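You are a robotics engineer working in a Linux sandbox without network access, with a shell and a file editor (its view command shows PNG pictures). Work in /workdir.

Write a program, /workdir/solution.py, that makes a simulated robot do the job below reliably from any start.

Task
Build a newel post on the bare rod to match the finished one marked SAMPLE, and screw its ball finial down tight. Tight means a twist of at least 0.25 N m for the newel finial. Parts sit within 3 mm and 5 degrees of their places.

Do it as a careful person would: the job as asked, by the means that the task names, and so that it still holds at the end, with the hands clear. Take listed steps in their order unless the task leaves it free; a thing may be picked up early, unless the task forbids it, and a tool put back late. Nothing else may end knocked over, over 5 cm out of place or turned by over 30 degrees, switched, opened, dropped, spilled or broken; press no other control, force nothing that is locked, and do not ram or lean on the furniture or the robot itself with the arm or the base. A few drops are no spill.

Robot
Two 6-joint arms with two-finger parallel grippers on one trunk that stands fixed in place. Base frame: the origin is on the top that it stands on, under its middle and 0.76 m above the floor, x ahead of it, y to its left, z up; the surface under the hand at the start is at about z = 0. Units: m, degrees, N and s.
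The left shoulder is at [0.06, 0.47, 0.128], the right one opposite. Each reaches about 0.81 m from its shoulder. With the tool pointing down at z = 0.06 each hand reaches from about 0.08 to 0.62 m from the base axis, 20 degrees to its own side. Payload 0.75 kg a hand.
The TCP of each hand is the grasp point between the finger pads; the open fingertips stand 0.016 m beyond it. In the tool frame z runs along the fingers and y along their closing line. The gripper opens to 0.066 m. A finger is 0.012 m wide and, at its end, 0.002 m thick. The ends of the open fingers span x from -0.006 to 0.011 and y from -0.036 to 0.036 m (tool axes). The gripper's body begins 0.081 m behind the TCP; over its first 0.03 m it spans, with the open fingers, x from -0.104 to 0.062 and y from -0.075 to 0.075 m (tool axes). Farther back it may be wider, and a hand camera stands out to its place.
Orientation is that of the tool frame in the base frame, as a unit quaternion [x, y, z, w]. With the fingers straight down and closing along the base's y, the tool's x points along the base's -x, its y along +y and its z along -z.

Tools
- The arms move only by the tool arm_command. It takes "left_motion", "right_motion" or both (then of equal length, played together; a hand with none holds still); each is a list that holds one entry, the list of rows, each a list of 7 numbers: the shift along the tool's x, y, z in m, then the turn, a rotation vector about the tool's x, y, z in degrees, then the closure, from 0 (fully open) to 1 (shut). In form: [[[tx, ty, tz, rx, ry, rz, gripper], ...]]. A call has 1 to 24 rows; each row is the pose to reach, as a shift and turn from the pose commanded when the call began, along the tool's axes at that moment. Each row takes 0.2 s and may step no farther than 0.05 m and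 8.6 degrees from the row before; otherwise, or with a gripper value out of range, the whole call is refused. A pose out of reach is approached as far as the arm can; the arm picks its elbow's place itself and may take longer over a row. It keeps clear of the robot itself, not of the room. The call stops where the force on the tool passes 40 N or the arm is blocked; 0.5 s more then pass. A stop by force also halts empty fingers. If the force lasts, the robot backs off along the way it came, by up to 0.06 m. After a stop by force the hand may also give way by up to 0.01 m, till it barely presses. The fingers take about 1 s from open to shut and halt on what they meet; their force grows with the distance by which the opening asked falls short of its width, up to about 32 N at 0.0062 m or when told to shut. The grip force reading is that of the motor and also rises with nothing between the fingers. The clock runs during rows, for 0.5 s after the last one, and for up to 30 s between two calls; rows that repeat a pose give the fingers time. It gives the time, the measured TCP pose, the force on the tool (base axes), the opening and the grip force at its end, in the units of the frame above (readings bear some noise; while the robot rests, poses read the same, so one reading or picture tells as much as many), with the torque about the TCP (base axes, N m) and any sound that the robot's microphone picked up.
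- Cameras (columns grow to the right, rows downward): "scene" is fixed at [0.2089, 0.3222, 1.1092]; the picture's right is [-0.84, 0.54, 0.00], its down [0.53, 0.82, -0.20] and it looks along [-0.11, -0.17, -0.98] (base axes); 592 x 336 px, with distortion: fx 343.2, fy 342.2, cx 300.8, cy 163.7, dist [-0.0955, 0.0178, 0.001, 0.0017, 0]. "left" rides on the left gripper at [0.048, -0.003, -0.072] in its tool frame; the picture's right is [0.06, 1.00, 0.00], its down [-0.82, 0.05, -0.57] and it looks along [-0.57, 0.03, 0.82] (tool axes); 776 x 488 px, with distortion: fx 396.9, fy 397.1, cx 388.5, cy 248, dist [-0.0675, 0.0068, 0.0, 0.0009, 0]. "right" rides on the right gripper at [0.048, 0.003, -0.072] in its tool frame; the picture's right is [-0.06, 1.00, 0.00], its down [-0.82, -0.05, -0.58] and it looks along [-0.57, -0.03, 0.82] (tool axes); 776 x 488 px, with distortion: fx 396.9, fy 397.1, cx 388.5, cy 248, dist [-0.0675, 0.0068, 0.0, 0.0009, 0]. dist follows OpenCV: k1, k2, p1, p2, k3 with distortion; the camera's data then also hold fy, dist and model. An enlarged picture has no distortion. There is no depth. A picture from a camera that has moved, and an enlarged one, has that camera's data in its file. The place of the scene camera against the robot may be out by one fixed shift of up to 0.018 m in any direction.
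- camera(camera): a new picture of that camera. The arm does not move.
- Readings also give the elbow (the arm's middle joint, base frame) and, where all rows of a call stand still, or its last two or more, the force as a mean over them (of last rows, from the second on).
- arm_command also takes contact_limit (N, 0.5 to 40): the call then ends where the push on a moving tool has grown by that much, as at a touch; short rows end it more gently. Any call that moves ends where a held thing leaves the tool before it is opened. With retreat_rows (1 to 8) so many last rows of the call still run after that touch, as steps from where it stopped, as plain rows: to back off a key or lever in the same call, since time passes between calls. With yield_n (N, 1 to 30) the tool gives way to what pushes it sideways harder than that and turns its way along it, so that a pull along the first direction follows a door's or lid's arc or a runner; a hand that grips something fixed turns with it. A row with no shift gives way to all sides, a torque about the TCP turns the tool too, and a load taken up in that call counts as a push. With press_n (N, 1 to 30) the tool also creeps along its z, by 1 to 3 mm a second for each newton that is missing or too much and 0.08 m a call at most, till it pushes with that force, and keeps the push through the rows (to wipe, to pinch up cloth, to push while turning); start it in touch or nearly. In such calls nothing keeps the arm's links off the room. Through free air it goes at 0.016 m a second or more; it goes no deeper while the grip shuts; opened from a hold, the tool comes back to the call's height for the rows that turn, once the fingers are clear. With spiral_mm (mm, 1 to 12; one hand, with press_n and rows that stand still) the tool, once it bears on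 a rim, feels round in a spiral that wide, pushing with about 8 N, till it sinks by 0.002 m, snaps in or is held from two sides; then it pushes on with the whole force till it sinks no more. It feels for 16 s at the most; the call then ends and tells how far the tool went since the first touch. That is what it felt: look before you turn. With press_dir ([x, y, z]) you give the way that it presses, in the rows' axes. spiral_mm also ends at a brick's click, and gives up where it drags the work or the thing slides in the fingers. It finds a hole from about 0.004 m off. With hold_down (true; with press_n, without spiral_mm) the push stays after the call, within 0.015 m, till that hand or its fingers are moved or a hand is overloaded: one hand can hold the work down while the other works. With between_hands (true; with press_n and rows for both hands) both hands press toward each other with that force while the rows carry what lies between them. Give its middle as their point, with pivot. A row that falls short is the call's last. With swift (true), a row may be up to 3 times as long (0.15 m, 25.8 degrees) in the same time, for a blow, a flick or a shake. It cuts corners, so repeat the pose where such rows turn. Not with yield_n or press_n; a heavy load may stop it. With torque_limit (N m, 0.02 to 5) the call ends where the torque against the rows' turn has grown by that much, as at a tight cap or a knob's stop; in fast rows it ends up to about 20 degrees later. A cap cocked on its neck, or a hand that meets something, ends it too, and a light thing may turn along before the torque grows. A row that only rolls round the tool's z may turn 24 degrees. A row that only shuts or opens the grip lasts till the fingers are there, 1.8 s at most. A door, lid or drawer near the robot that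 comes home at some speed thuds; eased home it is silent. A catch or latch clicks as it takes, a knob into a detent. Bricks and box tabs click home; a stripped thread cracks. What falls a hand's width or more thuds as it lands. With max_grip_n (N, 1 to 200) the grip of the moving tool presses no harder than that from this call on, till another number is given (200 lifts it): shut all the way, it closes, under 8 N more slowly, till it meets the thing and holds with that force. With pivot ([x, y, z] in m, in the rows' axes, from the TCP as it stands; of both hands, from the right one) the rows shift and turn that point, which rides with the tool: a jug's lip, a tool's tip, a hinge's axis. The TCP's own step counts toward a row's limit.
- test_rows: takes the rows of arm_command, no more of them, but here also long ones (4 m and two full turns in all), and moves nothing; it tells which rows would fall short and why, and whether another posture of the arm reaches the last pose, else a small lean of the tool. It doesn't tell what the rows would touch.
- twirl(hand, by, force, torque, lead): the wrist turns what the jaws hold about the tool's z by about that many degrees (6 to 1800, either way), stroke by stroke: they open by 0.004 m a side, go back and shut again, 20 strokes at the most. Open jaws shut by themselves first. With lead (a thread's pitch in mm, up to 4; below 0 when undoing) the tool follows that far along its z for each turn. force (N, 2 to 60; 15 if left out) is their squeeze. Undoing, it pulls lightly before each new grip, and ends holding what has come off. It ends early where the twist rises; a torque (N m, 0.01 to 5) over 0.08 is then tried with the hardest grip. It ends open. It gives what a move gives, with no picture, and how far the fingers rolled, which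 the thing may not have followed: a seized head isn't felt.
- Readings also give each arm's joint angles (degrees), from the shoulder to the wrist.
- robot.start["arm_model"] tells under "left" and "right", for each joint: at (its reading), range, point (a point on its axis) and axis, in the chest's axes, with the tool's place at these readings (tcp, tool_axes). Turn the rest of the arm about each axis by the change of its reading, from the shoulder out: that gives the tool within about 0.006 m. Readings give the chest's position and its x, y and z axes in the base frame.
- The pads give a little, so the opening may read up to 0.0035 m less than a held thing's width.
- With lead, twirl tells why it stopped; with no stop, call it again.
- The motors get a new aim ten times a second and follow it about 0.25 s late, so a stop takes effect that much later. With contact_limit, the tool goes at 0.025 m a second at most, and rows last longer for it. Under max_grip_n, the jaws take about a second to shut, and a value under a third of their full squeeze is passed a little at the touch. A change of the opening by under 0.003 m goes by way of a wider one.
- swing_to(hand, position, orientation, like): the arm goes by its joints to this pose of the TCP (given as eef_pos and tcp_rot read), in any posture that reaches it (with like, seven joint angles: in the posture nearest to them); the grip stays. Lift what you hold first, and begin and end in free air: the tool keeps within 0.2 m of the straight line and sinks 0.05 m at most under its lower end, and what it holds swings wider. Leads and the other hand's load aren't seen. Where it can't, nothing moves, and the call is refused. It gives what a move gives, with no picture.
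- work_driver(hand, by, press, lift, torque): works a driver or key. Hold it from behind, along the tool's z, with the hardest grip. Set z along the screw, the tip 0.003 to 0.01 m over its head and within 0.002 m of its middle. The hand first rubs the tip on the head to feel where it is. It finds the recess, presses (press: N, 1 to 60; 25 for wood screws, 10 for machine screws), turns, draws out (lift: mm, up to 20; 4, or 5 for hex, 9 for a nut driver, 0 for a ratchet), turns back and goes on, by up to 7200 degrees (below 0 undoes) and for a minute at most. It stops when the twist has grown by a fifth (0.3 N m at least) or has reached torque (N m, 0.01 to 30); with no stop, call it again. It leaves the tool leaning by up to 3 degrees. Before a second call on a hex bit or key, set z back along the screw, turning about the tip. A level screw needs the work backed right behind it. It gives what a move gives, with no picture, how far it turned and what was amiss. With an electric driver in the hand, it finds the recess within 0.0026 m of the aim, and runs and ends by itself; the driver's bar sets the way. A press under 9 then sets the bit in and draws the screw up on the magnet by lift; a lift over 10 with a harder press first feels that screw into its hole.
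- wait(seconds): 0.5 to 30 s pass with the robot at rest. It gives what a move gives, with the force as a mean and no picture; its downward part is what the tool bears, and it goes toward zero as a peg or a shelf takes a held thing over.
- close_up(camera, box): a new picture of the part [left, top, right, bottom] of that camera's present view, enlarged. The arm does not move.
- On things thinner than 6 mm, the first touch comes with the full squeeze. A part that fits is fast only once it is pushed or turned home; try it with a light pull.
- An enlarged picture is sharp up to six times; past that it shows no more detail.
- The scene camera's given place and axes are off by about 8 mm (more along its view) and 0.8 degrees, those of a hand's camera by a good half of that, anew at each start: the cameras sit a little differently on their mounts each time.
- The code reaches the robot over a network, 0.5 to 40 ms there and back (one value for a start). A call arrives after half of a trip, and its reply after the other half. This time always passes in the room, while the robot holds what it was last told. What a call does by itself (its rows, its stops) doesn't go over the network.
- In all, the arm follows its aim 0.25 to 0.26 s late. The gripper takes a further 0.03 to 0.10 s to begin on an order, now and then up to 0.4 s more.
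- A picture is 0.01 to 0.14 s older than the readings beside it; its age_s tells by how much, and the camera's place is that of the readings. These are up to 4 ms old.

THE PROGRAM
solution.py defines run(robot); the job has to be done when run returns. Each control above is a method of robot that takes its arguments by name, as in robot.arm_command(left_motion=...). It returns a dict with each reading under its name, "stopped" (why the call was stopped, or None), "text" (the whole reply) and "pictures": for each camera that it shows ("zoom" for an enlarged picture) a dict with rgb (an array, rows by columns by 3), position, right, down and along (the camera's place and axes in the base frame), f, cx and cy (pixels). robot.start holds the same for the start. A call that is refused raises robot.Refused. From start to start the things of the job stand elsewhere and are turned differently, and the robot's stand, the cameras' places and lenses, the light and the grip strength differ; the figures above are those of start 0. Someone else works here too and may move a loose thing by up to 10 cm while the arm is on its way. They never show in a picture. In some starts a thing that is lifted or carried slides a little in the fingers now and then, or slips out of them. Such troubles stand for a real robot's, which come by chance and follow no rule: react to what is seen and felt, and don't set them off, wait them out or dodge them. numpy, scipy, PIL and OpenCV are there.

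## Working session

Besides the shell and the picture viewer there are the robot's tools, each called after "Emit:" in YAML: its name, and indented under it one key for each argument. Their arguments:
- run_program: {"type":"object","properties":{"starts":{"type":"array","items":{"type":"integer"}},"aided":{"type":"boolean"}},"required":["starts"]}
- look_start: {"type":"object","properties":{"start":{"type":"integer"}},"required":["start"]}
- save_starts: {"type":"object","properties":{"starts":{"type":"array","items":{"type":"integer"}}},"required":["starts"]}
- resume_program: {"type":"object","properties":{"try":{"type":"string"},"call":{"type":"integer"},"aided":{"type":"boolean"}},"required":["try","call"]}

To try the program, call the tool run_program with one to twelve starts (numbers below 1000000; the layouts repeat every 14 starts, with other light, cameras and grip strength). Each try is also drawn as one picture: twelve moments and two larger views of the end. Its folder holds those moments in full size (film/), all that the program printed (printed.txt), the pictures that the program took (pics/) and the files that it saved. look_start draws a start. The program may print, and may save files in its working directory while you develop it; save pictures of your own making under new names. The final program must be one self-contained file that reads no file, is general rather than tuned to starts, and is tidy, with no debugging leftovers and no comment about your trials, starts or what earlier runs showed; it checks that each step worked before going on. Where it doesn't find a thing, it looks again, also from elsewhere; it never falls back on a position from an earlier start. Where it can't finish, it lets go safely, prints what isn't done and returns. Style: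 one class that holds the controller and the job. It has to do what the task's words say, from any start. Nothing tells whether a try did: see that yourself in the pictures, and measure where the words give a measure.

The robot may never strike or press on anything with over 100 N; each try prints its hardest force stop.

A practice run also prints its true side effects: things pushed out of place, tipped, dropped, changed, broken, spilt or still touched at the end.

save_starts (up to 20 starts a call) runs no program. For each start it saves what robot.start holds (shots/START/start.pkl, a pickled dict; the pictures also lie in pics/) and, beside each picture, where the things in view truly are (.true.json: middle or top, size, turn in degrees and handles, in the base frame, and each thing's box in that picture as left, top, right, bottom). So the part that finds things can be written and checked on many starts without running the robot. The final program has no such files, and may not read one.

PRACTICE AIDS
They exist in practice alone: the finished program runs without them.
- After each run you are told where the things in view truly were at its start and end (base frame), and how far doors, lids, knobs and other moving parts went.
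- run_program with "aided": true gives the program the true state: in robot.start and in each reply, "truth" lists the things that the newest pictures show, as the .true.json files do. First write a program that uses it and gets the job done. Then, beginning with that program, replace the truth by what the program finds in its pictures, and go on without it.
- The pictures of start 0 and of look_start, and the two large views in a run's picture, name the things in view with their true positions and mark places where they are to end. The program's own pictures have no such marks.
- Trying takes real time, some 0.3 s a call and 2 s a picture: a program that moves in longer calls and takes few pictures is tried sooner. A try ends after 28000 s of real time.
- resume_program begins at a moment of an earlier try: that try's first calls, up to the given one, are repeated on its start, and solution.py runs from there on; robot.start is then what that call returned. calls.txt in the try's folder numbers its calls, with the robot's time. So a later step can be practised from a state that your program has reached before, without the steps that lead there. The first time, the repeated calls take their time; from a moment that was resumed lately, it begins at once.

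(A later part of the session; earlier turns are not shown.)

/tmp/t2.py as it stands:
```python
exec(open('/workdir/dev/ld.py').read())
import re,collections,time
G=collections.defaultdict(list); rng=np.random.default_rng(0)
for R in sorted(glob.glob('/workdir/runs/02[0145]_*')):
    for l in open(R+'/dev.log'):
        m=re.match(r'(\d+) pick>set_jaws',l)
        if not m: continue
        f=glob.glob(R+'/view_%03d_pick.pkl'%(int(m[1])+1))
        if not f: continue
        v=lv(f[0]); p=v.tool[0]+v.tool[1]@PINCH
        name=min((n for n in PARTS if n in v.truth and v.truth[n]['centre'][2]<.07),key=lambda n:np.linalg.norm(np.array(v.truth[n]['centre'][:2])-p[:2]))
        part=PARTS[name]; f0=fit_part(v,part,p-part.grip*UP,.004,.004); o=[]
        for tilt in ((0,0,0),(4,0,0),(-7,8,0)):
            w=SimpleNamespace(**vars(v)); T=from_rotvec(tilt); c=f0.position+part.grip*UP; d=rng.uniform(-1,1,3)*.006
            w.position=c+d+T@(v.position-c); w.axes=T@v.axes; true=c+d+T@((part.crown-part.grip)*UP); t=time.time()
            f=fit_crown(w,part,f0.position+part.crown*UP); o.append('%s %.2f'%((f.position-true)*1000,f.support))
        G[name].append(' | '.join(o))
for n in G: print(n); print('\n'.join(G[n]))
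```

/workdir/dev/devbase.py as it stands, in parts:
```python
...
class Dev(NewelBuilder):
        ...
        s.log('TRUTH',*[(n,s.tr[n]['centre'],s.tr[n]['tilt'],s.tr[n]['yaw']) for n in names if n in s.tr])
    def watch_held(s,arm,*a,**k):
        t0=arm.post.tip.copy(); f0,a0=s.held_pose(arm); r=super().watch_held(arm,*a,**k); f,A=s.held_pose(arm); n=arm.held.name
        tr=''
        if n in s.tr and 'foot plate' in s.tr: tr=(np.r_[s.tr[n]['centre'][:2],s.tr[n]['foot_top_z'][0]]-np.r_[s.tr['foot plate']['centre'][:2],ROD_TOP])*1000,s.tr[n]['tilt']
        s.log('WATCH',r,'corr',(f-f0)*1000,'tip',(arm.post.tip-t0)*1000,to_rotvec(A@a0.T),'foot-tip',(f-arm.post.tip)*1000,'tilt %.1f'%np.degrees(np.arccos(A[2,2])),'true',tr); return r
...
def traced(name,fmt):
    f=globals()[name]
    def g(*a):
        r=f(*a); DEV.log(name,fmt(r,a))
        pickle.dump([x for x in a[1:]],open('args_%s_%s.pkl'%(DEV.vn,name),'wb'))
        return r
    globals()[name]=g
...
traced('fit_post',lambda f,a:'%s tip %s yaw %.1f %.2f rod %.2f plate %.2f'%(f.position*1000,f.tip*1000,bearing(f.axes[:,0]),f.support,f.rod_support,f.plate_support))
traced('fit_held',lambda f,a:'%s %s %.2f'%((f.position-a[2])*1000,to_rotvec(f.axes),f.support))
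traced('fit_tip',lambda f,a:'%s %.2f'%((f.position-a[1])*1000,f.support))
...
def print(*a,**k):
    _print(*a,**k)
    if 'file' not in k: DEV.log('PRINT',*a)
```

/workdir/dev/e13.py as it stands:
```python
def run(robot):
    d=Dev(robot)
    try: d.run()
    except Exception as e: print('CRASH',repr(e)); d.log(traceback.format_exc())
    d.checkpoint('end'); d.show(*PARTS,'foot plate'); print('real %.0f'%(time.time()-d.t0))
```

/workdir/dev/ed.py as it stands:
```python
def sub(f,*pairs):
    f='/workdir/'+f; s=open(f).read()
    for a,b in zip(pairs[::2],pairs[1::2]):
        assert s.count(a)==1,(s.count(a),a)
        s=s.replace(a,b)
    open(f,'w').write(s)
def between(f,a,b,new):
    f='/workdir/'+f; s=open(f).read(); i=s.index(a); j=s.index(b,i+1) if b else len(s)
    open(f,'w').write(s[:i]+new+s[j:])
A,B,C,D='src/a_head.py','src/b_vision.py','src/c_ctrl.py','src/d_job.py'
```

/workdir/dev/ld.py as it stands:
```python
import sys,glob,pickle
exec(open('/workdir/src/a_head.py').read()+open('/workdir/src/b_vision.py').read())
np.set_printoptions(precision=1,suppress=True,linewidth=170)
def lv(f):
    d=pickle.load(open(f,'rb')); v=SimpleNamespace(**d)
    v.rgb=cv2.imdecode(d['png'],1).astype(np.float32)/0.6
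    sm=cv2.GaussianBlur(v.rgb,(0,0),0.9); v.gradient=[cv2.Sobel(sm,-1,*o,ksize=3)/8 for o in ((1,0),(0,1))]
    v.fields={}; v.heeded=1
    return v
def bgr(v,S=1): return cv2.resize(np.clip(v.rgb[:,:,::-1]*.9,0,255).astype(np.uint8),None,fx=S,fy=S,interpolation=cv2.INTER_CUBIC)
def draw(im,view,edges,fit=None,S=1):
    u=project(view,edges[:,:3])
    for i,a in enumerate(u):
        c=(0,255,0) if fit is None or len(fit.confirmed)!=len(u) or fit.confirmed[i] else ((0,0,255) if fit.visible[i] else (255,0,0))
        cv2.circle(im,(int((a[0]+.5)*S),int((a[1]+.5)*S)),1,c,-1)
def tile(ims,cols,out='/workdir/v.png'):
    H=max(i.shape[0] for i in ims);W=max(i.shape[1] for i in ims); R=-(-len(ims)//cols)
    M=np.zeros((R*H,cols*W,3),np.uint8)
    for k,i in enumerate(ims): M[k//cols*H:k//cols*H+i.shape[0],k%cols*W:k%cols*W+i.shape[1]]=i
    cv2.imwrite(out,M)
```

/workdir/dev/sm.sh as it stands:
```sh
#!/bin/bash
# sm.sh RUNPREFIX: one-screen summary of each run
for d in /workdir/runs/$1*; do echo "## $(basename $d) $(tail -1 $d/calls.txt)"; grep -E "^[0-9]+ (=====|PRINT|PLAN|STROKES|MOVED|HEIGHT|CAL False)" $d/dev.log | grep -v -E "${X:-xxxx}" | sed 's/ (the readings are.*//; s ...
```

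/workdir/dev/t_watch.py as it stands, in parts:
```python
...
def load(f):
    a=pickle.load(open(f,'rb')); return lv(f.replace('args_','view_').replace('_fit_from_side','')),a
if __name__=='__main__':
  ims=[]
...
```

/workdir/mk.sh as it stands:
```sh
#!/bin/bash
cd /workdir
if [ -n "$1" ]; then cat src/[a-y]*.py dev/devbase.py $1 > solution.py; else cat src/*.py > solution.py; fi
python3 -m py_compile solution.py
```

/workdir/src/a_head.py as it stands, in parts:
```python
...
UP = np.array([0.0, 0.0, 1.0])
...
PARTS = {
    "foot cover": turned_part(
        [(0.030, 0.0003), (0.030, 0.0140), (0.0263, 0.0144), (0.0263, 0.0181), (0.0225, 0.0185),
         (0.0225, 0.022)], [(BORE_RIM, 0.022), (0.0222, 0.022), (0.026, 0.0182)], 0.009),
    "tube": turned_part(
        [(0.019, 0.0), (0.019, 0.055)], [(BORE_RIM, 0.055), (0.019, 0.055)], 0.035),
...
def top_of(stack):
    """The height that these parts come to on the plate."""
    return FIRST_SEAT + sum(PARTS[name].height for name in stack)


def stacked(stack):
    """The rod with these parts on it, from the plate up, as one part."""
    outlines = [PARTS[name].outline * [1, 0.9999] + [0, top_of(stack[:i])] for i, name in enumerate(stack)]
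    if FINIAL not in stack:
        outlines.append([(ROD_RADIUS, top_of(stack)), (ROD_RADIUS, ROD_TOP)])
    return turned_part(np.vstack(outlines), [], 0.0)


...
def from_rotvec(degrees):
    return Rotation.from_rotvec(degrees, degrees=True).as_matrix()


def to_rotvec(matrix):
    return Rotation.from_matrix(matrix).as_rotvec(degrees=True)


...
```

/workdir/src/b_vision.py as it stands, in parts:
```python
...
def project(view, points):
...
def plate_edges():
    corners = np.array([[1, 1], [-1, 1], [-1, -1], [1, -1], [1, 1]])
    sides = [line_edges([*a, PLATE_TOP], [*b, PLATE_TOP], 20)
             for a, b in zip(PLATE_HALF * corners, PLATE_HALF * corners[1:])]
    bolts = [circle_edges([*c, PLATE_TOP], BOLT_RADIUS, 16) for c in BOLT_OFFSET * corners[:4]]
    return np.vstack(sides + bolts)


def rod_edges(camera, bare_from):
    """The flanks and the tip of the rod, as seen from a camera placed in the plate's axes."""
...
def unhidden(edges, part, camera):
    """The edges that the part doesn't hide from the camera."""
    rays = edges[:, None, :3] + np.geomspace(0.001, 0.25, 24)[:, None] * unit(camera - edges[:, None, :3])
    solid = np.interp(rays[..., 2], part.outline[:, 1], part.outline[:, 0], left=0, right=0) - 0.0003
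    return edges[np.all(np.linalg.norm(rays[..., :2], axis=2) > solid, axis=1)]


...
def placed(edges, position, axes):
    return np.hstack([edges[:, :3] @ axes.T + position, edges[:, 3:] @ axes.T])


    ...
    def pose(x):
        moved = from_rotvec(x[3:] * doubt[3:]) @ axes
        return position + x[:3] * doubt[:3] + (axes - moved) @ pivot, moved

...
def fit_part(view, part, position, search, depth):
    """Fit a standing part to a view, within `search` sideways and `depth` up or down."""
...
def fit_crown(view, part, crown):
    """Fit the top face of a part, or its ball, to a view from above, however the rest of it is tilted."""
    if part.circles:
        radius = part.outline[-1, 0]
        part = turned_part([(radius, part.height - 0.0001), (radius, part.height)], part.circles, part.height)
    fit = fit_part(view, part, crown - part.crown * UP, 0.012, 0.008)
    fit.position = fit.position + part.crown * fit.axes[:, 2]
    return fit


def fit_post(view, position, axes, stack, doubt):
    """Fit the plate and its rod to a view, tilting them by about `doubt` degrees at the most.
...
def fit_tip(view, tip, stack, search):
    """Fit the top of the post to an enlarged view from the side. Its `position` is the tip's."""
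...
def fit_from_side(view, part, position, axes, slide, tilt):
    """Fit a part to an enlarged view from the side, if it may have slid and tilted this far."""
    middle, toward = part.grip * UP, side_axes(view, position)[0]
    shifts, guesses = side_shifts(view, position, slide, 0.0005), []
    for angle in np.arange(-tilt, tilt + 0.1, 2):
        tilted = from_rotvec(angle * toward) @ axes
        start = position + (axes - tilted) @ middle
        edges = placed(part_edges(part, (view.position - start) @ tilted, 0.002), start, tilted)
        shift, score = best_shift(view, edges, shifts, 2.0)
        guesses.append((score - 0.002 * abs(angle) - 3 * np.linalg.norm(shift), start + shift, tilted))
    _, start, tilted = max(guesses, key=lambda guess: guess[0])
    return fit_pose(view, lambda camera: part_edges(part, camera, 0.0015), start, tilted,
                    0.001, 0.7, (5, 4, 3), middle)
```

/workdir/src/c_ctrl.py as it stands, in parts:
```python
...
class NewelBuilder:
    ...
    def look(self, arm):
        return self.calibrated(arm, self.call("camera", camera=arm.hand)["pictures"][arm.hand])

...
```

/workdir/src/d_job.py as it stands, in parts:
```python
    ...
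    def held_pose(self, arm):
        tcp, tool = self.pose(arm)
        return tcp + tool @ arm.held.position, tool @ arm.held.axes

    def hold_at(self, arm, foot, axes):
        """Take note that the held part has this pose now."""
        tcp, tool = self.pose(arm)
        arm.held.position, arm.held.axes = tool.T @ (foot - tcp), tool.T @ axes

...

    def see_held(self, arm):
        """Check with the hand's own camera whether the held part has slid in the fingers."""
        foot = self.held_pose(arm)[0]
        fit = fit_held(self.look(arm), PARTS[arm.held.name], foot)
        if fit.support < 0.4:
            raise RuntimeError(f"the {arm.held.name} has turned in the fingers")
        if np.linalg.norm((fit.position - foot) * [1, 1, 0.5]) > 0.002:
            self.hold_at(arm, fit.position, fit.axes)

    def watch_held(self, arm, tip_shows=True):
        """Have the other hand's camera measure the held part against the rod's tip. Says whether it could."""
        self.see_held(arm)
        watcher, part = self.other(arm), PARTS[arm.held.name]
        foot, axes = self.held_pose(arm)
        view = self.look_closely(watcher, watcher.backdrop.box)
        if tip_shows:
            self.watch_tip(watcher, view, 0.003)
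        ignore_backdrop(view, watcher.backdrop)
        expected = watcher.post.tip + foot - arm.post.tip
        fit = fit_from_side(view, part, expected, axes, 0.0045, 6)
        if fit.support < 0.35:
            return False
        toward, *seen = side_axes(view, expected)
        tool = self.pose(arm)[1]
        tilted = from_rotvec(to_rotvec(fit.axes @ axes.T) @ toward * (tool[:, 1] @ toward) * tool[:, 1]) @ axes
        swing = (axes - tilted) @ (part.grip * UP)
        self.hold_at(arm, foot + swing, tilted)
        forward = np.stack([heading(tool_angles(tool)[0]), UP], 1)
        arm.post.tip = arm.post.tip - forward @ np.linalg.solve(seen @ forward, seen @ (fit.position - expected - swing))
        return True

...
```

```bash
cd /workdir && cat > /tmp/p5.py <<'E'
exec(open('/workdir/dev/ed.py').read())
sub(B,'''    fit = fit_part(view, part, crown - part.crown * UP, 0.012, 0.008)
    fit.position''','''    fit = fit_part(view, part, crown - part.crown * UP, 0.001, 0.001)
    if fit.support < 0.7:
        fit = max(fit, fit_part(view, part, crown - part.crown * UP, 0.012, 0.008), key=lambda fit: fit.support)
    fit.position''','middle, toward = part.grip * UP, side_axes','middle, toward = part.crown * UP, side_axes')
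between(D,'    def see_held(self, arm):','    def watch_held(','''    def see_held(self, arm):
        """Check with the hand's own camera whether the held part has slid in the fingers.

        The jaws keep its waist in the middle, so a crown that has moved toward one of them tells of a tilt.
        """
        part, (foot, axes) = PARTS[arm.held.name], self.held_pose(arm)
        crown = foot + part.crown * axes[:, 2]
        fit = fit_crown(self.look(arm), part, crown)
        if fit.support < 0.4:
            raise RuntimeError(f"the {arm.held.name} has turned in the fingers")
        if np.linalg.norm((fit.position - crown) * [1, 1, 0.25]) > 0.001:
            jaws, lever = self.pose(arm)[1][:, 1], part.crown - part.grip
            tilt = np.degrees((fit.position - crown) @ jaws * lever / (lever**2 + 0.008**2))
            axes = from_rotvec(tilt * np.cross(UP, jaws)) @ axes
            self.hold_at(arm, fit.position - part.crown * axes[:, 2], axes)

''')
sub(D,'expected, axes, 0.0045, 6)','expected, axes, 0.0045, 12)','(part.grip * UP)\n        self.hold_at','(part.crown * UP)\n        self.hold_at')
sub('dev/devbase.py',"traced('fit_held',lambda f,a:'%s %s %.2f'%((f.position-a[2])*1000,to_rotvec(f.axes),f.support))","traced('fit_crown',lambda f,a:'%s %.2f'%((f.position-a[2])*1000,f.support))")
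E
python3 /tmp/p5.py; python3 /tmp/t2.py | tr -s ' ' | awk 'NR%2==0' | head -24;  sed -n '/def pick/,/def held_pose/p' src/d_job.py | tail -9
```

```text
[-0. 0.1 0.1] 0.77 | [-0.2 0.3 0.9] 0.78 | [-0.3 0.2 1. ] 0.62
[ 0.1 -0.1 -0.1] 0.83 | [0.1 0. 0.3] 0.78 | [-0.1 -0.4 -1.5] 0.65
[-0.1 -0. 0. ] 0.80 | [ 0.2 -0. -1. ] 0.76 | [-0.1 -0.3 -0.8] 0.56
[-0.1 -0. 0.2] 0.82 | [ 0.2 -0. -0.9] 0.76 | [-0.5 0.1 0.9] 0.56
[-0.3 -0.1 -0.1] 0.97 | [-0.5 0.2 -0.4] 0.74 | [0.4 0.4 0.1] 0.55
[ 0.1 -0.1 0.1] 0.80 | [-0.2 0.1 -0.6] 0.73 | [0.9 0.6 2.9] 0.55
[-0.2 -0.3 -0.1] 0.66 | [ 0.2 -0.1 1.3] 0.67 | [0.8 0.3 2.9] 0.53
[ 0.1 -0. 0.1] 0.97 | [ 0.1 -0. 0.4] 0.79 | [1.1 0.8 3.2] 0.56
collar
[ 0. -0. 0.3] 0.98 | [-0. 0. 1.] 0.95 | [-0.1 -0. 0.6] 0.82
[-0. 0.1 0.3] 0.92 | [-0.1 -0.1 1.5] 0.91 | [-0.1 0. 1.3] 0.79
[0.1 0. 0.2] 0.98 | [-0. 0. 1.1] 0.93 | [ 0.1 -0.1 -0.9] 0.81
urn
[0.1 0.1 0.1] 0.99 | [ 0.1 0.1 -0.1] 0.90 | [0.6 0.8 2.4] 0.52
[-0.1 -0.1 0.1] 0.98 | [-0.2 -0.2 -0.4] 0.77 | [-0.5 -0.4 0.6] 0.48
[-0. -0.2 0.1] 0.99 | [-0.2 -0.3 -0.5] 0.78 | [-0.4 -0.4 0.7] 0.47
[0.2 0.2 0.1] 0.67 | [ 0.1 0.3 -0.2] 0.69 | [2.7 1.5 4.4] 0.63
[-0.1 -0.1 -0.4] 0.73 | [-0.3 -0.1 -0.8] 0.72 | [-0.6 -0.4 0.1] 0.52
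[-0.4 -0.1 -0.3] 0.75 | [-0.5 -0.1 -0.6] 0.73 | [-0.9 -0.6 0. ] 0.54
[-0.1 -0.1 0.1] 0.91 | [-0. -0.1 0.6] 0.87 | [1. 0.6 3.2] 0.82
[0.4 0.1 2. ] 0.82 | [-0.1 -0.1 0.4] 0.86 | [0.9 0.4 2.5] 0.71
[0.3 0.1 1.7] 0.86 | [-0.1 -0.1 0.2] 0.84 | [0.7 0.3 1.8] 0.66
[0. 0. 0.] 0.80 | [0. 0. 0.] 0.79 | [-1.3 -2.1 -2.5] 0.65
[-0. -0. -0.] 0.76 | [-5.7 -2. 0.6] 0.38 | [-0.9 -1.8 -2.1] 0.71
        if abs(width + 0.001 - 2 * part.radius) > 0.005:
            raise RuntimeError(f"the jaws closed to {1000 * width:.0f} mm on the {name}")
        foot = fit_part(self.look(arm), part, self.loose.pop(name), 0.004, 0.004).position
        arm.held = SimpleNamespace(name=name, width=width, home=(foot, tool_angles(tool)[0]), threaded=False)
        self.hold_at(arm, foot, np.eye(3))
        self.doubt_sag(arm, 0.1)
        self.rise(arm, foot[2] + 0.18)

    def held_pose(self, arm):
```

```bash
cd /workdir; ./mk.sh dev/e13.py && cp solution.py dev/sol_026.py
```

```text
(no output)
```

Emit:
run_program:
  starts: [5,6,7,8]
  aided: true

```text
start 5: the program ran to its end; ended at 652 s after 464 calls; force stops 0; side effects: none; picture: runs/026_start5/film.png
truly, at the start (base frame, m): newel foot plate middle [0.156, -0.011, 0.118], turned -90.0 degrees; newel foot cover middle [0.09, 0.125, 0.026], turned -90.0 degrees; newel tube middle [0.16, 0.285, 0.043], turned -90.0 degrees; newel collar middle [0.03, 0.285, 0.023], turned -90.0 degrees; newel urn middle [0.16, 0.2, 0.045], turned -90.0 degrees; newel bead middle [0.078, 0.22, 0.038], turned -90.0 degrees; newel neck ring middle [0.015, 0.165, 0.023], turned -90.0 degrees; newel finial middle [0.17, 0.115, 0.045], turned -90.0 degrees; gear wheel middle [0.512, -0.521, 0.04], turned -90.0 degrees; cement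 flake middle [0.394, -0.38, 0.002], turned 29.0 degrees; cement flake middle [0.458, -0.39, 0.002], turned 71.0 degrees; cement flake middle [0.448, -0.354, 0.002], turned 48.0 degrees; cement flake middle [0.482, -0.376, 0.002], turned -57.0 degrees; wire end middle [0.461, -0.314, 0.001], turned -47.0 degrees; cement flake middle [0.426, -0.3, 0.002], turned 13.0 degrees; rusty plate middle [0.296, -0.332, 0.002], turned -90.0 degrees
truly, at the end (base frame, m): 
The post is built, and its finial is screwed down with 0.46 N m.
real 1007

start 6: the program ran to its end; ended at 743 s after 515 calls; force stops 0; side effects: none; picture: runs/026_start6/film.png
truly, at the start (base frame, m): newel foot plate middle [0.148, -0.023, 0.118], turned -98.0 degrees; newel foot cover middle [0.079, 0.126, 0.026], turned -91.0 degrees; newel tube middle [0.151, 0.285, 0.043], turned -91.0 degrees; newel collar middle [0.021, 0.287, 0.023], turned -91.0 degrees; newel urn middle [0.15, 0.2, 0.045], turned -91.0 degrees; newel bead middle [0.069, 0.221, 0.038], turned -91.0 degrees; newel neck ring middle [0.005, 0.167, 0.023], turned -91.0 degrees; newel finial middle [0.159, 0.115, 0.045], turned -91.0 degrees; gear wheel middle [0.512, -0.521, 0.04], turned -90.0 degrees; cement flake middle [0.394, -0.38, 0.002], turned 29.0 degrees; cement flake middle [0.458, -0.39, 0.002], turned 71.0 degrees; cement flake middle [0.448, -0.354, 0.002], turned 48.0 degrees; cement flake middle [0.482, -0.376, 0.002], turned -57.0 degrees; wire end middle [0.461, -0.314, 0.001], turned -47.0 degrees; cement flake middle [0.426, -0.3, 0.002], turned 13.0 degrees; rusty plate middle [0.296, -0.332, 0.002], turned -90.0 degrees
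truly, at the end (base frame, m): 
truly, parts that move: pliers handle turns from 0 (shut) to 32 (open) degrees: 0 at the start, 0 to 0 on the way, 0 at the end
Setback: the top of the post isn't where it was.
Setback: the top of the post isn't where it was.
Setback: the top of the post isn't where it was.
Setback: the top of the post isn't where it was.
Setback: the top of the post isn't where it was.
Setback: the top of the post isn't where it was.
Setback: the top of the post isn't where it was.
Setback: the top of the post isn't where it was.
The post is built, and its finial is screwed down with 0.40 N m.
real 1101

start 7: the program ran to its end; ended at 535 s after 409 calls; force stops 0; side effects: none; picture: runs/026_start7/film.png
truly, at the start (base frame, m): newel foot plate middle [0.156, -0.025, 0.118], turned -99.0 degrees; newel foot cover middle [0.098, 0.123, 0.026], turned -89.0 degrees; newel tube middle [0.164, 0.285, 0.043], turned -89.0 degrees; newel collar middle [0.034, 0.282, 0.023], turned -89.0 degrees; newel urn middle [0.166, 0.2, 0.045], turned -89.0 degrees; newel bead middle [0.084, 0.218, 0.038], turned -89.0 degrees; newel neck ring middle [0.022, 0.161, 0.023], turned -89.0 degrees; newel finial middle [0.179, 0.115, 0.045], turned -89.0 degrees; gear wheel middle [0.512, -0.521, 0.04], turned -90.0 degrees; cement flake middle [0.394, -0.38, 0.002], turned 29.0 degrees; cement flake middle [0.458, -0.39, 0.002], turned 71.0 degrees; cement flake middle [0.448, -0.354, 0.002], turned 48.0 degrees; cement flake middle [0.482, -0.376, 0.002], turned -57.0 degrees; wire end middle [0.461, -0.314, 0.001], turned -47.0 degrees; cement flake middle [0.426, -0.3, 0.002], turned 13.0 degrees; rusty plate middle [0.296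, -0.332, 0.002], turned -90.0 degrees
truly, at the end (base frame, m): 
Setback: the top of the post isn't where it was.
Setback: the top of the post isn't where it was.
Setback: the top of the post isn't where it was.
Setback: the top of the post isn't where it was.
Setback: the top of the post isn't where it was.
Setback: the top of the post isn't where it was.
Giving up: the finial couldn't be screwed down tight. Not done: finial.
real 834

start 8: the program ran to its end; ended at 203 s after 115 calls; force stops 0; side effects: none; picture: runs/026_start8/film.png
truly, at the start (base frame, m): newel foot plate middle [0.133, -0.03, 0.118], turned -94.0 degrees; newel foot cover middle [0.077, 0.119, 0.026], turned -89.0 degrees; newel tube middle [0.144, 0.28, 0.043], turned -89.0 degrees; newel collar middle [0.014, 0.277, 0.023], turned -89.0 degrees; newel urn middle [0.146, 0.195, 0.045], turned -89.0 degrees; newel bead middle [0.063, 0.213, 0.038], turned -89.0 degrees; newel neck ring middle [0.001, 0.157, 0.023], turned -89.0 degrees; newel finial middle [0.157, 0.11, 0.045], turned -89.0 degrees; gear wheel middle [0.512, -0.521, 0.04], turned -90.0 degrees; cement flake middle [0.394, -0.38, 0.002], turned 29.0 degrees; cement flake middle [0.458, -0.39, 0.002], turned 71.0 degrees; cement flake middle [0.448, -0.354, 0.002], turned 48.0 degrees; cement flake middle [0.482, -0.376, 0.002], turned -57.0 degrees; cement flake middle [0.487, -0.335, 0.002], turned 35.0 degrees; wire end middle [0.461, -0.314, 0.001], turned -47.0 degrees; cement flake middle [0.426, -0.3, 0.002], turned 13.0 degrees
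truly, at the end (base frame, m): 
Setback: the plate isn't where it was.
Setback: the plate isn't where it was.
Setback: the plate isn't where it was.
Setback: the plate isn't where it was.
Setback: the plate isn't where it was.
Setback: the plate isn't where it was.
Giving up: the foot cover couldn't be put on the rod. Not done: foot cover, tube, collar, urn, bead, neck ring, finial.
real 277
```

```bash
cd /workdir; X=PLAN dev/sm.sh 026
```

```text
## 026_start5 464 652.3 s camera

23 ===== foot cover; 76 HEIGHT foot cover -1.5; 
76 ===== tube; 122 HEIGHT tube -1.0; 
122 ===== collar; 171 HEIGHT collar -3.9; 
171 ===== urn; 215 HEIGHT urn 0.8; 
215 ===== bead; 257 HEIGHT bead 1.1; 
257 ===== neck ring; 314 HEIGHT neck ring 1.3; 
314 ===== finial; 355 HEIGHT finial 9.1; 
355 ===== tighten; 360 STROKES right 0 330 90 (210, -10); 361 HEIGHT finial 9.1; 461 HEIGHT finial 0.5; 461 PRINT The post is built, and its finial is screwed down with 0.46 N m.; 464 PRINT; 
0.34 0.32 0.31 0.37 0.46 0.47 0.54 0.57 
## 026_start6 515 742.6 s camera

21 ===== foot cover; 75 HEIGHT foot cover -0.9; 
75 ===== tube; 121 HEIGHT tube -0.3; 
121 ===== collar; 171 HEIGHT collar -0.6; 
171 ===== urn; 216 HEIGHT urn 0.8; 
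216 ===== bead; 257 HEIGHT bead 1.4; 
257 ===== neck ring; 296 HEIGHT neck ring 1.2; 
296 ===== finial; 337 HEIGHT finial 9.1; 
337 ===== tighten; 342 STROKES right 0 320 90 (200, -10); 343 PRINT Setback: the top of the post isn't where it was.; 347 PRINT Setback: the top of the post isn't where it was.; 
347 ===== tighten; 351 STROKES right -10 20 -220 (-160, -10); 352 PRINT Setback: the top of the post isn't where it was.; 356 PRINT Setback: the top of the post isn't where it was.; 
356 ===== tighten; 360 STROKES right 0 320 90 (200, -10); 361 PRINT Setback: the top of the post isn't where it was.; 365 PRINT Setback: the top of the post isn't where it was.; 
365 ===== tighten; 369 STROKES right -10 20 -220 (-160, -10); 370 HEIGHT finial 6.5; 466 PRINT Setback: the top of the post isn't where it was.; 470 HEIGHT finial -0.0; 
470 ===== tighten; 474 STROKES right -20 360 210 (230, -20); 475 PRINT Setback: the top of the post isn't where it was.; 479 HEIGHT finial 0.0; 
479 ===== tighten; 483 STROKES left -10 160 40 (50, -20); 484 HEIGHT finial 0.1; 512 HEIGHT finial 0.3; 512 PRINT The post is built, and its finial is screwed down with 0.40 N m.; 515 PRINT; 
-0.01 0.27 0.40 0.43 -0.03 -0.00 0.40 0.40 
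## 026_start7 409 534.7 s camera

21 ===== foot cover; 79 HEIGHT foot cover -0.2; 
79 ===== tube; 126 HEIGHT tube -0.5; 
126 ===== collar; 177 HEIGHT collar -4.3; 
177 ===== urn; 223 HEIGHT urn 0.9; 
223 ===== bead; 267 HEIGHT bead 1.1; 
267 ===== neck ring; 308 HEIGHT neck ring 1.3; 
308 ===== finial; 350 HEIGHT finial 9.3; 
350 ===== tighten; 355 STROKES right 0 60 -240 (-160, -10); 356 PRINT Setback: the top of the post isn't where it was.; 360 HEIGHT finial 9.1; 
360 ===== tighten; 364 STROKES right 0 60 -240 (-160, -10); 365 PRINT Setback: the top of the post isn't where it was.; 369 HEIGHT finial 9.3; 
369 ===== tighten; 373 STROKES right -10 20 -220 (-160, -10); 374 PRINT Setback: the top of the post isn't where it was.; 378 HEIGHT finial 9.2; 
378 ===== tighten; 382 STROKES right -20 360 150 (200, -20); 383 PRINT Setback: the top of the post isn't where it was.; 387 HEIGHT finial 9.3; 
387 ===== tighten; 391 STROKES right 0 60 -240 (-160, -10); 392 PRINT Setback: the top of the post isn't where it was.; 396 HEIGHT finial 9.4; 
396 ===== tighten; 400 STROKES right -10 20 -220 (-160, -10); 401 PRINT Setback: the top of the post isn't where it was.; 405 HEIGHT finial 9.4; 405 PRINT Giving up: the finial couldn't be screwed down tight. Not done: finial.; 409 PRINT; 

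## 026_start8 115 203.3 s camera

21 ===== foot cover; 36 PRINT Setback: the plate isn't where it was.; 51 PRINT Setback: the plate isn't where it was.; 66 PRINT Setback: the plate isn't where it was.; 81 PRINT Setback: the plate isn't where it was.; 96 PRINT Setback: the plate isn't where it was.; 111 PRINT Setback: the plate isn't where it was.; 111 PRINT Giving up: the foot cover couldn't be put on the rod. Not done: foot cover, tube, collar, urn, bead, neck ring, finial.; 115 PRINT; 
```

```bash
cd /workdir && grep -v "^[0-9]* \(calibrate\|find_posts\)" runs/026_start8/dev.log | sed -n 1,52p | cut -c1-170; sed -n '/^350 /,/^361 /p' runs/026_start7/dev.log | cut -c1-150
```

```text
4 find_label None
4 find_plates [(array([117.1, -19.6,   0.6]), np.float64(0.99))]
6 find_label [ 0.1 -0.3  0. ]
6 find_plates [(array([173. , -36.1,   0.8]), np.float64(0.98)), (array([ 178.3, -328.5,    9. ]), np.float64(0.92))]
8 fit_post [164.9 -40.3  -3.6] tip [144.5 -34.3 232.5] yaw 87.4 0.95 rod 0.93 plate 0.98
10 fit_post [158.8 -37.4 -12.2] tip [141.7 -30.  224.1] yaw 87.3 0.93 rod 0.90 plate 0.98
12 fit_post [162.1 -27.9   3. ] tip [141.9 -25.9 239.2] yaw 87.5 0.97 rod 0.93 plate 0.98
12 CAL True [-0.  -0.3 -0.2  4.4  1.3  0.9] [ 0.1 -0.3  0. ] [ 44.6  -0.4 -62.2] [118.4 -26.6   0. ]
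13 read_sample>travel r t 33.4 p [ 320.8 -184.9  311.5] az -113 lean -8.1 F [1.2, 1.0, 4.6] Mz -0.03 w 65.9 0.0  
14 read_sample>travel r t 38.1 p [ 397.3 -378.5  236.2] az -10 lean -33.5 F [-2.6, 0.0, 1.1] Mz -0.09 w 65.9 0.1  
15 find_plates [(array([ 131.1, -318. ,    1.4]), np.float64(0.94))]
15 fit_sample True 0.81
17 fit_post [133.2 -18.9   1.7] tip [138.2 -21.1 238.6] yaw 83.2 0.99 rod 0.94 plate 1.00
19 fit_post [129.6 -24.1   8.9] tip [139.2 -20.2 245.7] yaw 82.6 0.99 rod 0.99 plate 0.99
21 fit_post [136.3 -19.5   4.1] tip [143.7 -24.2 240.9] yaw 82.6 0.95 rod 0.97 plate 0.96
21 CAL True [ 0.   0.2  0.  -2.2 -2.5  1.8] [ 0.  -0.3 -0. ] [ 45.9  -0.9 -70.4] [149.2 -27.5   0. ]
21 ===== foot cover real 53
22 survey>survey>travel l t 54.6 p [138.6 187.9 301. ] az -114 lean 40.6 F [4.7, -6.1, 7.1] Mz -0.1 w 66.4 0.0  
24 survey>survey>travel l t 60.4 p [166.5 280.6 294.6] az -147 lean 40.3 F [-8.9, 3.2, -8.3] Mz 0.19 w 66.4 0.0  
26 survey>survey>travel l t 65.3 p [219.7  68.9 290.6] az -107 lean 39.6 F [-6.3, 10.2, -6.0] Mz -0.2 w 66.4 0.1  
27 LOOSE {'foot cover': ([90, 121, 15], 12), 'tube': ([158, 284, 15], 14), 'urn': ([160, 199, 15], 14), 'bead': ([78, 217, 15], 15), 'neck ring': ([14, 162, 15], 13), 'fi
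27 PLAN foot cover rod az -135 grip 150 40 room 15.6
28 watch_post>travel r t 70.3 p [ 304.2 -196.2  229.1] az -45 lean -33.8 F [12.7, 6.6, 3.7] Mz 0.19 w 65.9 0.0  
29 fit_post [115.1 -24.9  -2.3] tip [116.9 -25.5 234.7] yaw 88.0 0.86 rod 0.79 plate 0.91
30 watch_post>travel r t 73.1 p [ 314.9 -131.7  230. ] az -25 lean -34.0 F [-12.4, -10.0, -6.6] Mz -0.14 w 65.9 0.0  
31 fit_post [117.4 -26.5  -0.5] tip [114.5 -24.  236.5] yaw 87.9 0.96 rod 0.91 plate 0.99
32 fit_tip [-0.3 -0.3 -0.3] 0.89
33 sight_tip>travel l t 75.6 p [139.9  -5.3 278.5] az -135 lean 39.7 F [-6.4, 13.8, -7.8] Mz 0.18 w 66.4 0.0  
34 fit_post [148.8 -26.7  -1. ] tip [149.2 -26.8 236. ] yaw 86.8 1.00 rod 1.00 plate 1.00
35 sight_tip>travel l t 78.3 p [159.1   2.  278.7] az -110 lean 39.9 F [7.5, -13.6, 4.8] Mz -0.13 w 66.4 0.0  
36 fit_post [149.1 -26.6  -0.4] tip [149.1 -26.2 236.6] yaw 86.7 0.98 rod 1.00 plate 0.97
36 PRINT Setback: the plate isn't where it was.
37 survey>survey>travel l t 81.4 p [153.6 230.2 299.2] az -109 lean 40.5 F [5.3, -6.2, 6.5] Mz 0.19 w 66.4 0.1  
39 survey>survey>travel l t 84.9 p [147.9 165.5 291.5] az -158 lean 40.2 F [-6.0, 9.3, -7.0] Mz 0.18 w 66.4 0.0  
41 survey>survey>travel l t 88.7 p [155.4 298.9 298.1] az -102 lean 40.5 F [6.5, -3.3, 7.1] Mz -0.19 w 66.4 0.1  
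42 LOOSE {'foot cover': ([90, 121, 15], 12), 'tube': ([158, 284, 15], 14), 'urn': ([160, 199, 15], 14), 'bead': ([78, 217, 15], 15), 'neck ring': ([14, 162, 15], 13), 'fi
42 PLAN foot cover rod az -135 grip 150 40 room 15.6
43 watch_post>travel r t 92.4 p [ 300.1 -192.6  231.6] az -45 lean -34.0 F [11.3, 7.5, 4.3] Mz 0.16 w 65.9 0.2  
44 fit_post [115.3 -24.7  -2.1] tip [117.4 -25.5 234.9] yaw 88.0 0.86 rod 0.80 plate 0.94
45 watch_post>travel r t 94.7 p [ 316.5 -130.7  230.3] az -25 lean -34.1 F [-12.9, -10.2, -6.8] Mz -0.16 w 65.9 0.0  
46 fit_post [117.4 -27.   -0.7] tip [114.5 -24.  236.3] yaw 87.9 0.95 rod 0.88 plate 1.00
47 fit_tip [-0.   0.2  0.7] 0.79
48 sight_tip>travel l t 98.8 p [143.  -7. 270.] az -134 lean 39.3 F [-5.2, 13.2, -7.2] Mz -0.25 w 66.4 0.0  
49 fit_post [148.9 -27.5  -0.7] tip [149.1 -26.9 236.3] yaw 86.7 1.00 rod 1.00 plate 1.00
50 sight_tip>travel l t 101.0 p [159.3   0.7 277.4] az -110 lean 39.6 F [8.1, -12.4, 5.7] Mz -0.16 w 66.4 0.0  
51 fit_post [149.2 -26.5   0.3] tip [149.1 -25.9 237.3] yaw 86.6 0.99 rod 1.00 plate 0.98
51 PRINT Setback: the plate isn't where it was.
52 survey>survey>travel l t 104.0 p [154.6 229.7 299.4] az -109 lean 40.4 F [3.5, -6.9, 5.4] Mz 0.22 w 66.4 0.1  
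54 survey>survey>travel l t 107.6 p [147.3 165.7 293. ] az -158 lean 40.2 F [-7.2, 8.0, -7.3] Mz 0.17 w 66.4 0.0  
56 survey>survey>travel l t 111.1 p [155.  299.5 297.7] az -102 lean 40.5 F [4.5, -1.7, 6.1] Mz -0.16 w 66.4 0.0  
57 LOOSE {'foot cover': ([90, 121, 15], 12), 'tube': ([158, 284, 15], 14), 'urn': ([160, 199, 15], 14), 'bead': ([78, 217, 15], 15), 'neck ring': ([14, 162, 15], 13), 'fi
57 PLAN foot cover rod az -135 grip 150 40 room 15.6
350 fit_tip [-0.3 -0.2 -2.5] 0.53
350 fit_from_side [ 1.7 -2.1  4.3] [-0.2 -0.9 -0. ] 0.72 col 1.0
350 HEIGHT finial 9.3
350 ===== tighten real 710
351 tighten>tighten>watch_post>travel l t 468.3 p [276.6 111.3 244.3] az 88 lean -30.5 F [10.7, -11.6, 4.1] Mz 0.02 w 63.6 0.0  
352 tighten>tighten>watch_post>travel l t 470.5 p [290.2 150.3 219.6] az 50 lean -34.3 F [11.8, -9.9, 4.8] Mz -0.13 w 63.6 0.1  
353 fit_post [167.1 -15.6   7.4] tip [165.2  -8.6 244.3] yaw 82.8 0.67 rod 0.63 plate 0.67
354 tighten>tighten>watch_post>travel r t 472.1 p [ 303.6 -189.9  225. ] az -50 lean -34.0 F [12.5, 7.6, 3.4] Mz 0.22 w 66.0 0.1  
355 fit_post [160.4 -24.5   2.6] tip [156.7 -21.9 239.6] yaw 81.3 0.90 rod 0.67 plate 0.99
355 STROKES right 0 60 -240 (-160, -10)
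356 fit_tip [ 5.5 -4.1 -0.8] 0.32
356 PRINT Setback: the top of the post isn't where it was.
357 rise l t 476.1 p [289.8 150.9 359.8] az 51 lean -34.2 F [-11.6, 8.8, -12.3] Mz 0.15 w 63.6 0.0  
358 is_fitted>watch_post>travel r t 477.3 p [ 295.5 -199.3  223.8] az -50 lean -34.0 F [12.6, 7.5, 4.5] Mz 0.1 w 66.0 0.1  
359 fit_post [159.9 -24.7   2.8] tip [156.7 -22.2 239.7] yaw 81.5 0.90 rod 0.73 plate 0.97
360 fit_tip [-0.1 -0.5 -2.4] 0.55
360 fit_from_side [ 0.9 -1.   4.1] [ 0.1 -0.3 -0. ] 0.65 col 1.0
360 HEIGHT finial 9.1
360 ===== tighten real 737
361 tighten>tighten>watch_post>travel r t 479.1 p [ 295.1 -200.2  223.3] az -50 lean -33.8 F [6.6, 4.9, 0.3] Mz 0.09 w 66.0 0.0  
```

```bash
cd /workdir && cat > /tmp/v1.py <<'E'
exec(open('/workdir/dev/ld.py').read())
R='/workdir/runs/026_start7/'
g=lambda p: sorted(glob.glob(R+p))[0]
v=lv(g('view_353*')); a=pickle.load(open(g('args_353*post.pkl'),'rb')); fit=fit_post(v,*a); im=bgr(v)
c=(v.position-fit.position)@fit.axes
draw(im,v,placed(np.vstack([unhidden(plate_edges(),stacked(a[2]),c),rod_edges(c,top_of(a[2]))]),fit.position,fit.axes),fit); ims=[im[::-1,::-1]]
for n in (356,360):
    v=lv(g('view_%d*'%n)); a=pickle.load(open(g('args_%d*tip.pkl'%n),'rb')); f=fit_tip(v,*a); im=bgr(v)
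    for p,col in ((a[0],(0,0,255)),(f.position,(0,255,0))): cv2.circle(im,tuple(project(v,p).astype(int)),4,col,-1)
    ims.append(im[::-1,::-1])
tile(ims,3)
E
python3 /tmp/v1.py; grep -h -A1 "tighten>watch_post" runs/02[56]*/dev.log | grep -E "fit_post" | cut -c1-120 | head -20
```

```text
312 fit_post [162.  -15.6   3.2] tip [160.6 -18.2 240.2] yaw 2.5 0.87 rod 0.67 plate 0.97
314 fit_post [143.5 -17.9   2.7] tip [139.8 -15.  239.7] yaw 2.5 0.87 rod 0.69 plate 0.97
358 fit_post [150.7 -10.9   2.8] tip [150.1 -12.9 239.7] yaw -0.2 0.88 rod 0.65 plate 0.99
360 fit_post [152.1 -13.9   2.9] tip [152.7 -12.  239.9] yaw -0.2 0.89 rod 0.62 plate 1.00
340 fit_post [157.2 -15.4   5.7] tip [151.1  -4.7 242.4] yaw 84.5 0.61 rod 0.44 plate 0.66
342 fit_post [146.1 -21.9   3. ] tip [142.  -18.3 239.9] yaw 82.9 0.90 rod 0.73 plate 0.97
349 fit_post [157.4 -14.1   7.2] tip [153.9  -4.8 244. ] yaw 84.3 0.66 rod 0.58 plate 0.68
351 fit_post [146.4 -22.4   2.5] tip [142.  -18.3 239.4] yaw 82.9 0.92 rod 0.74 plate 0.97
358 fit_post [156.8 -15.    5.5] tip [153.6  -5.2 242.3] yaw 84.2 0.65 rod 0.60 plate 0.68
360 fit_post [146.1 -21.9   2.9] tip [141.9 -18.  239.8] yaw 82.8 0.91 rod 0.77 plate 0.98
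367 fit_post [157.4 -14.3   7.1] tip [154.1  -5.  243.9] yaw 84.3 0.65 rod 0.56 plate 0.69
369 fit_post [145.5 -22.1   2.5] tip [141.7 -18.1 239.5] yaw 82.9 0.93 rod 0.77 plate 0.98
472 fit_post [144.6 -20.8   1.5] tip [140.6 -21.  238.5] yaw 82.5 0.92 rod 0.77 plate 1.00
474 fit_post [159.2 -13.4   7.6] tip [159.7  -9.6 244.5] yaw 83.4 0.59 rod 0.86 plate 0.69
481 fit_post [144.2 -20.2   1. ] tip [141.6 -22.2 237.9] yaw 82.4 0.90 rod 0.66 plate 1.00
483 fit_post [157.9 -13.8   7. ] tip [157.9 -11.  244. ] yaw 82.0 0.57 rod 0.86 plate 0.69
353 fit_post [167.1 -15.6   7.4] tip [165.2  -8.6 244.3] yaw 82.8 0.67 rod 0.63 plate 0.67
355 fit_post [160.4 -24.5   2.6] tip [156.7 -21.9 239.6] yaw 81.3 0.90 rod 0.67 plate 0.99
362 fit_post [160.5 -24.6   2.6] tip [157.1 -21.9 239.6] yaw 81.4 0.90 rod 0.73 plate 0.97
364 fit_post [166.8 -16.6   5.8] tip [164.7  -8.1 242.7] yaw 82.7 0.67 rod 0.64 plate 0.69
```

View /workdir/v.png

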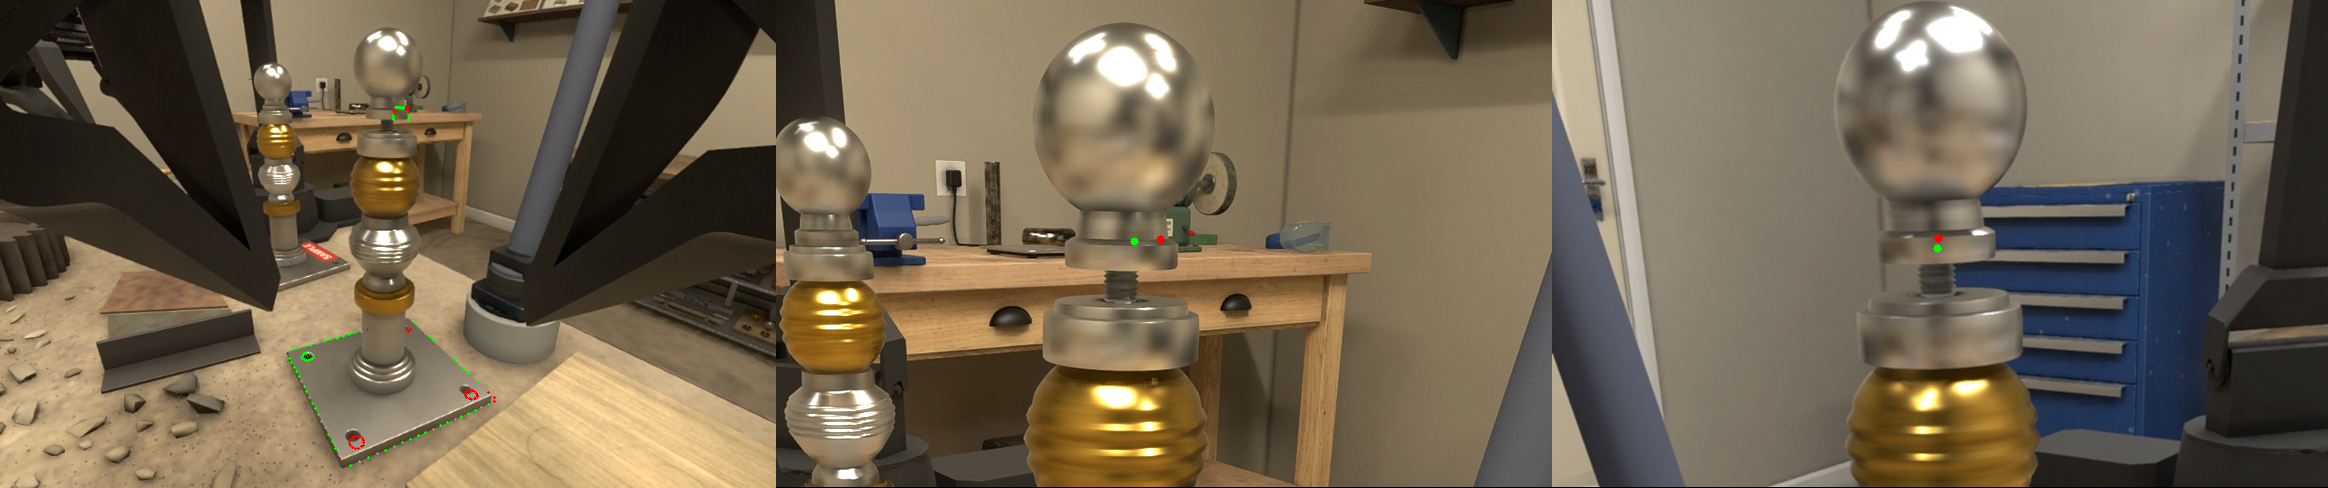

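```bash
cd /workdir && cat > dev/t_post.py <<'E'
exec(open('/workdir/dev/ld.py').read())
import os,collections
from multiprocessing import Pool
cv2.setNumThreads(1)
def one(f):
    v=lv(f.replace('args_','view_').replace('_fit_post','')); a=pickle.load(open(f,'rb')); fit=fit_post(v,*a)
    return f[14:].replace('/args','').replace('_fit_post.pkl',''),v.hand,len(a[2]),fit.position*1000,fit.tip*1000,fit.support,fit.rod_support,fit.plate_support
if __name__=='__main__':
    C=[f for p in sys.argv[2:] for f in sorted(glob.glob('/workdir/runs/%s/args_*_fit_post.pkl'%p))]
    res=Pool(2).map(one,C); pickle.dump(res,open('/tmp/post_%s.pkl'%sys.argv[1],'wb'))
    G=collections.defaultdict(list)
    for r in res: G[('tip' if 'sight_tip' in r[0] else 'cal' if 'calibrate' in r[0] else 'over' if 'bring' in r[0] else 'side',r[2]>=5)].append(r[5:])
    for k,g in sorted(G.items()): g=np.array(g); print(k,len(g),*['%s %s'%(n,np.percentile(g[:,i]*100,[0,5,20,50]).astype(int)) for i,n in enumerate(('all','rod','plate'))])
E
time python3 dev/t_post.py old '02[456]_*'
```

```text
('cal', False) 48 all [92 93 96 97] rod [81 89 94 97] plate [88 92 97 98]
('over', False) 35 all [80 82 84 86] rod [54 57 62 76] plate [84 89 92 95]
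('over', True) 13 all [76 77 79 85] rod [16 35 55 60] plate [94 94 95 97]
('side', False) 85 all [74 76 79 85] rod [33 37 57 71] plate [81 84 92 96]
('side', True) 102 all [55 65 82 89] rod [16 44 58 67] plate [66 68 94 98]
('tip', False) 50 all [83 87 90 95] rod [74 79 87 93] plate [85 87 92 97]
('tip', True) 13 all [90 92 94 95] rod [81 84 87 91] plate [94 95 96 97]
real	0m32.034s
user	0m57.945s
sys	0m4.494s
```

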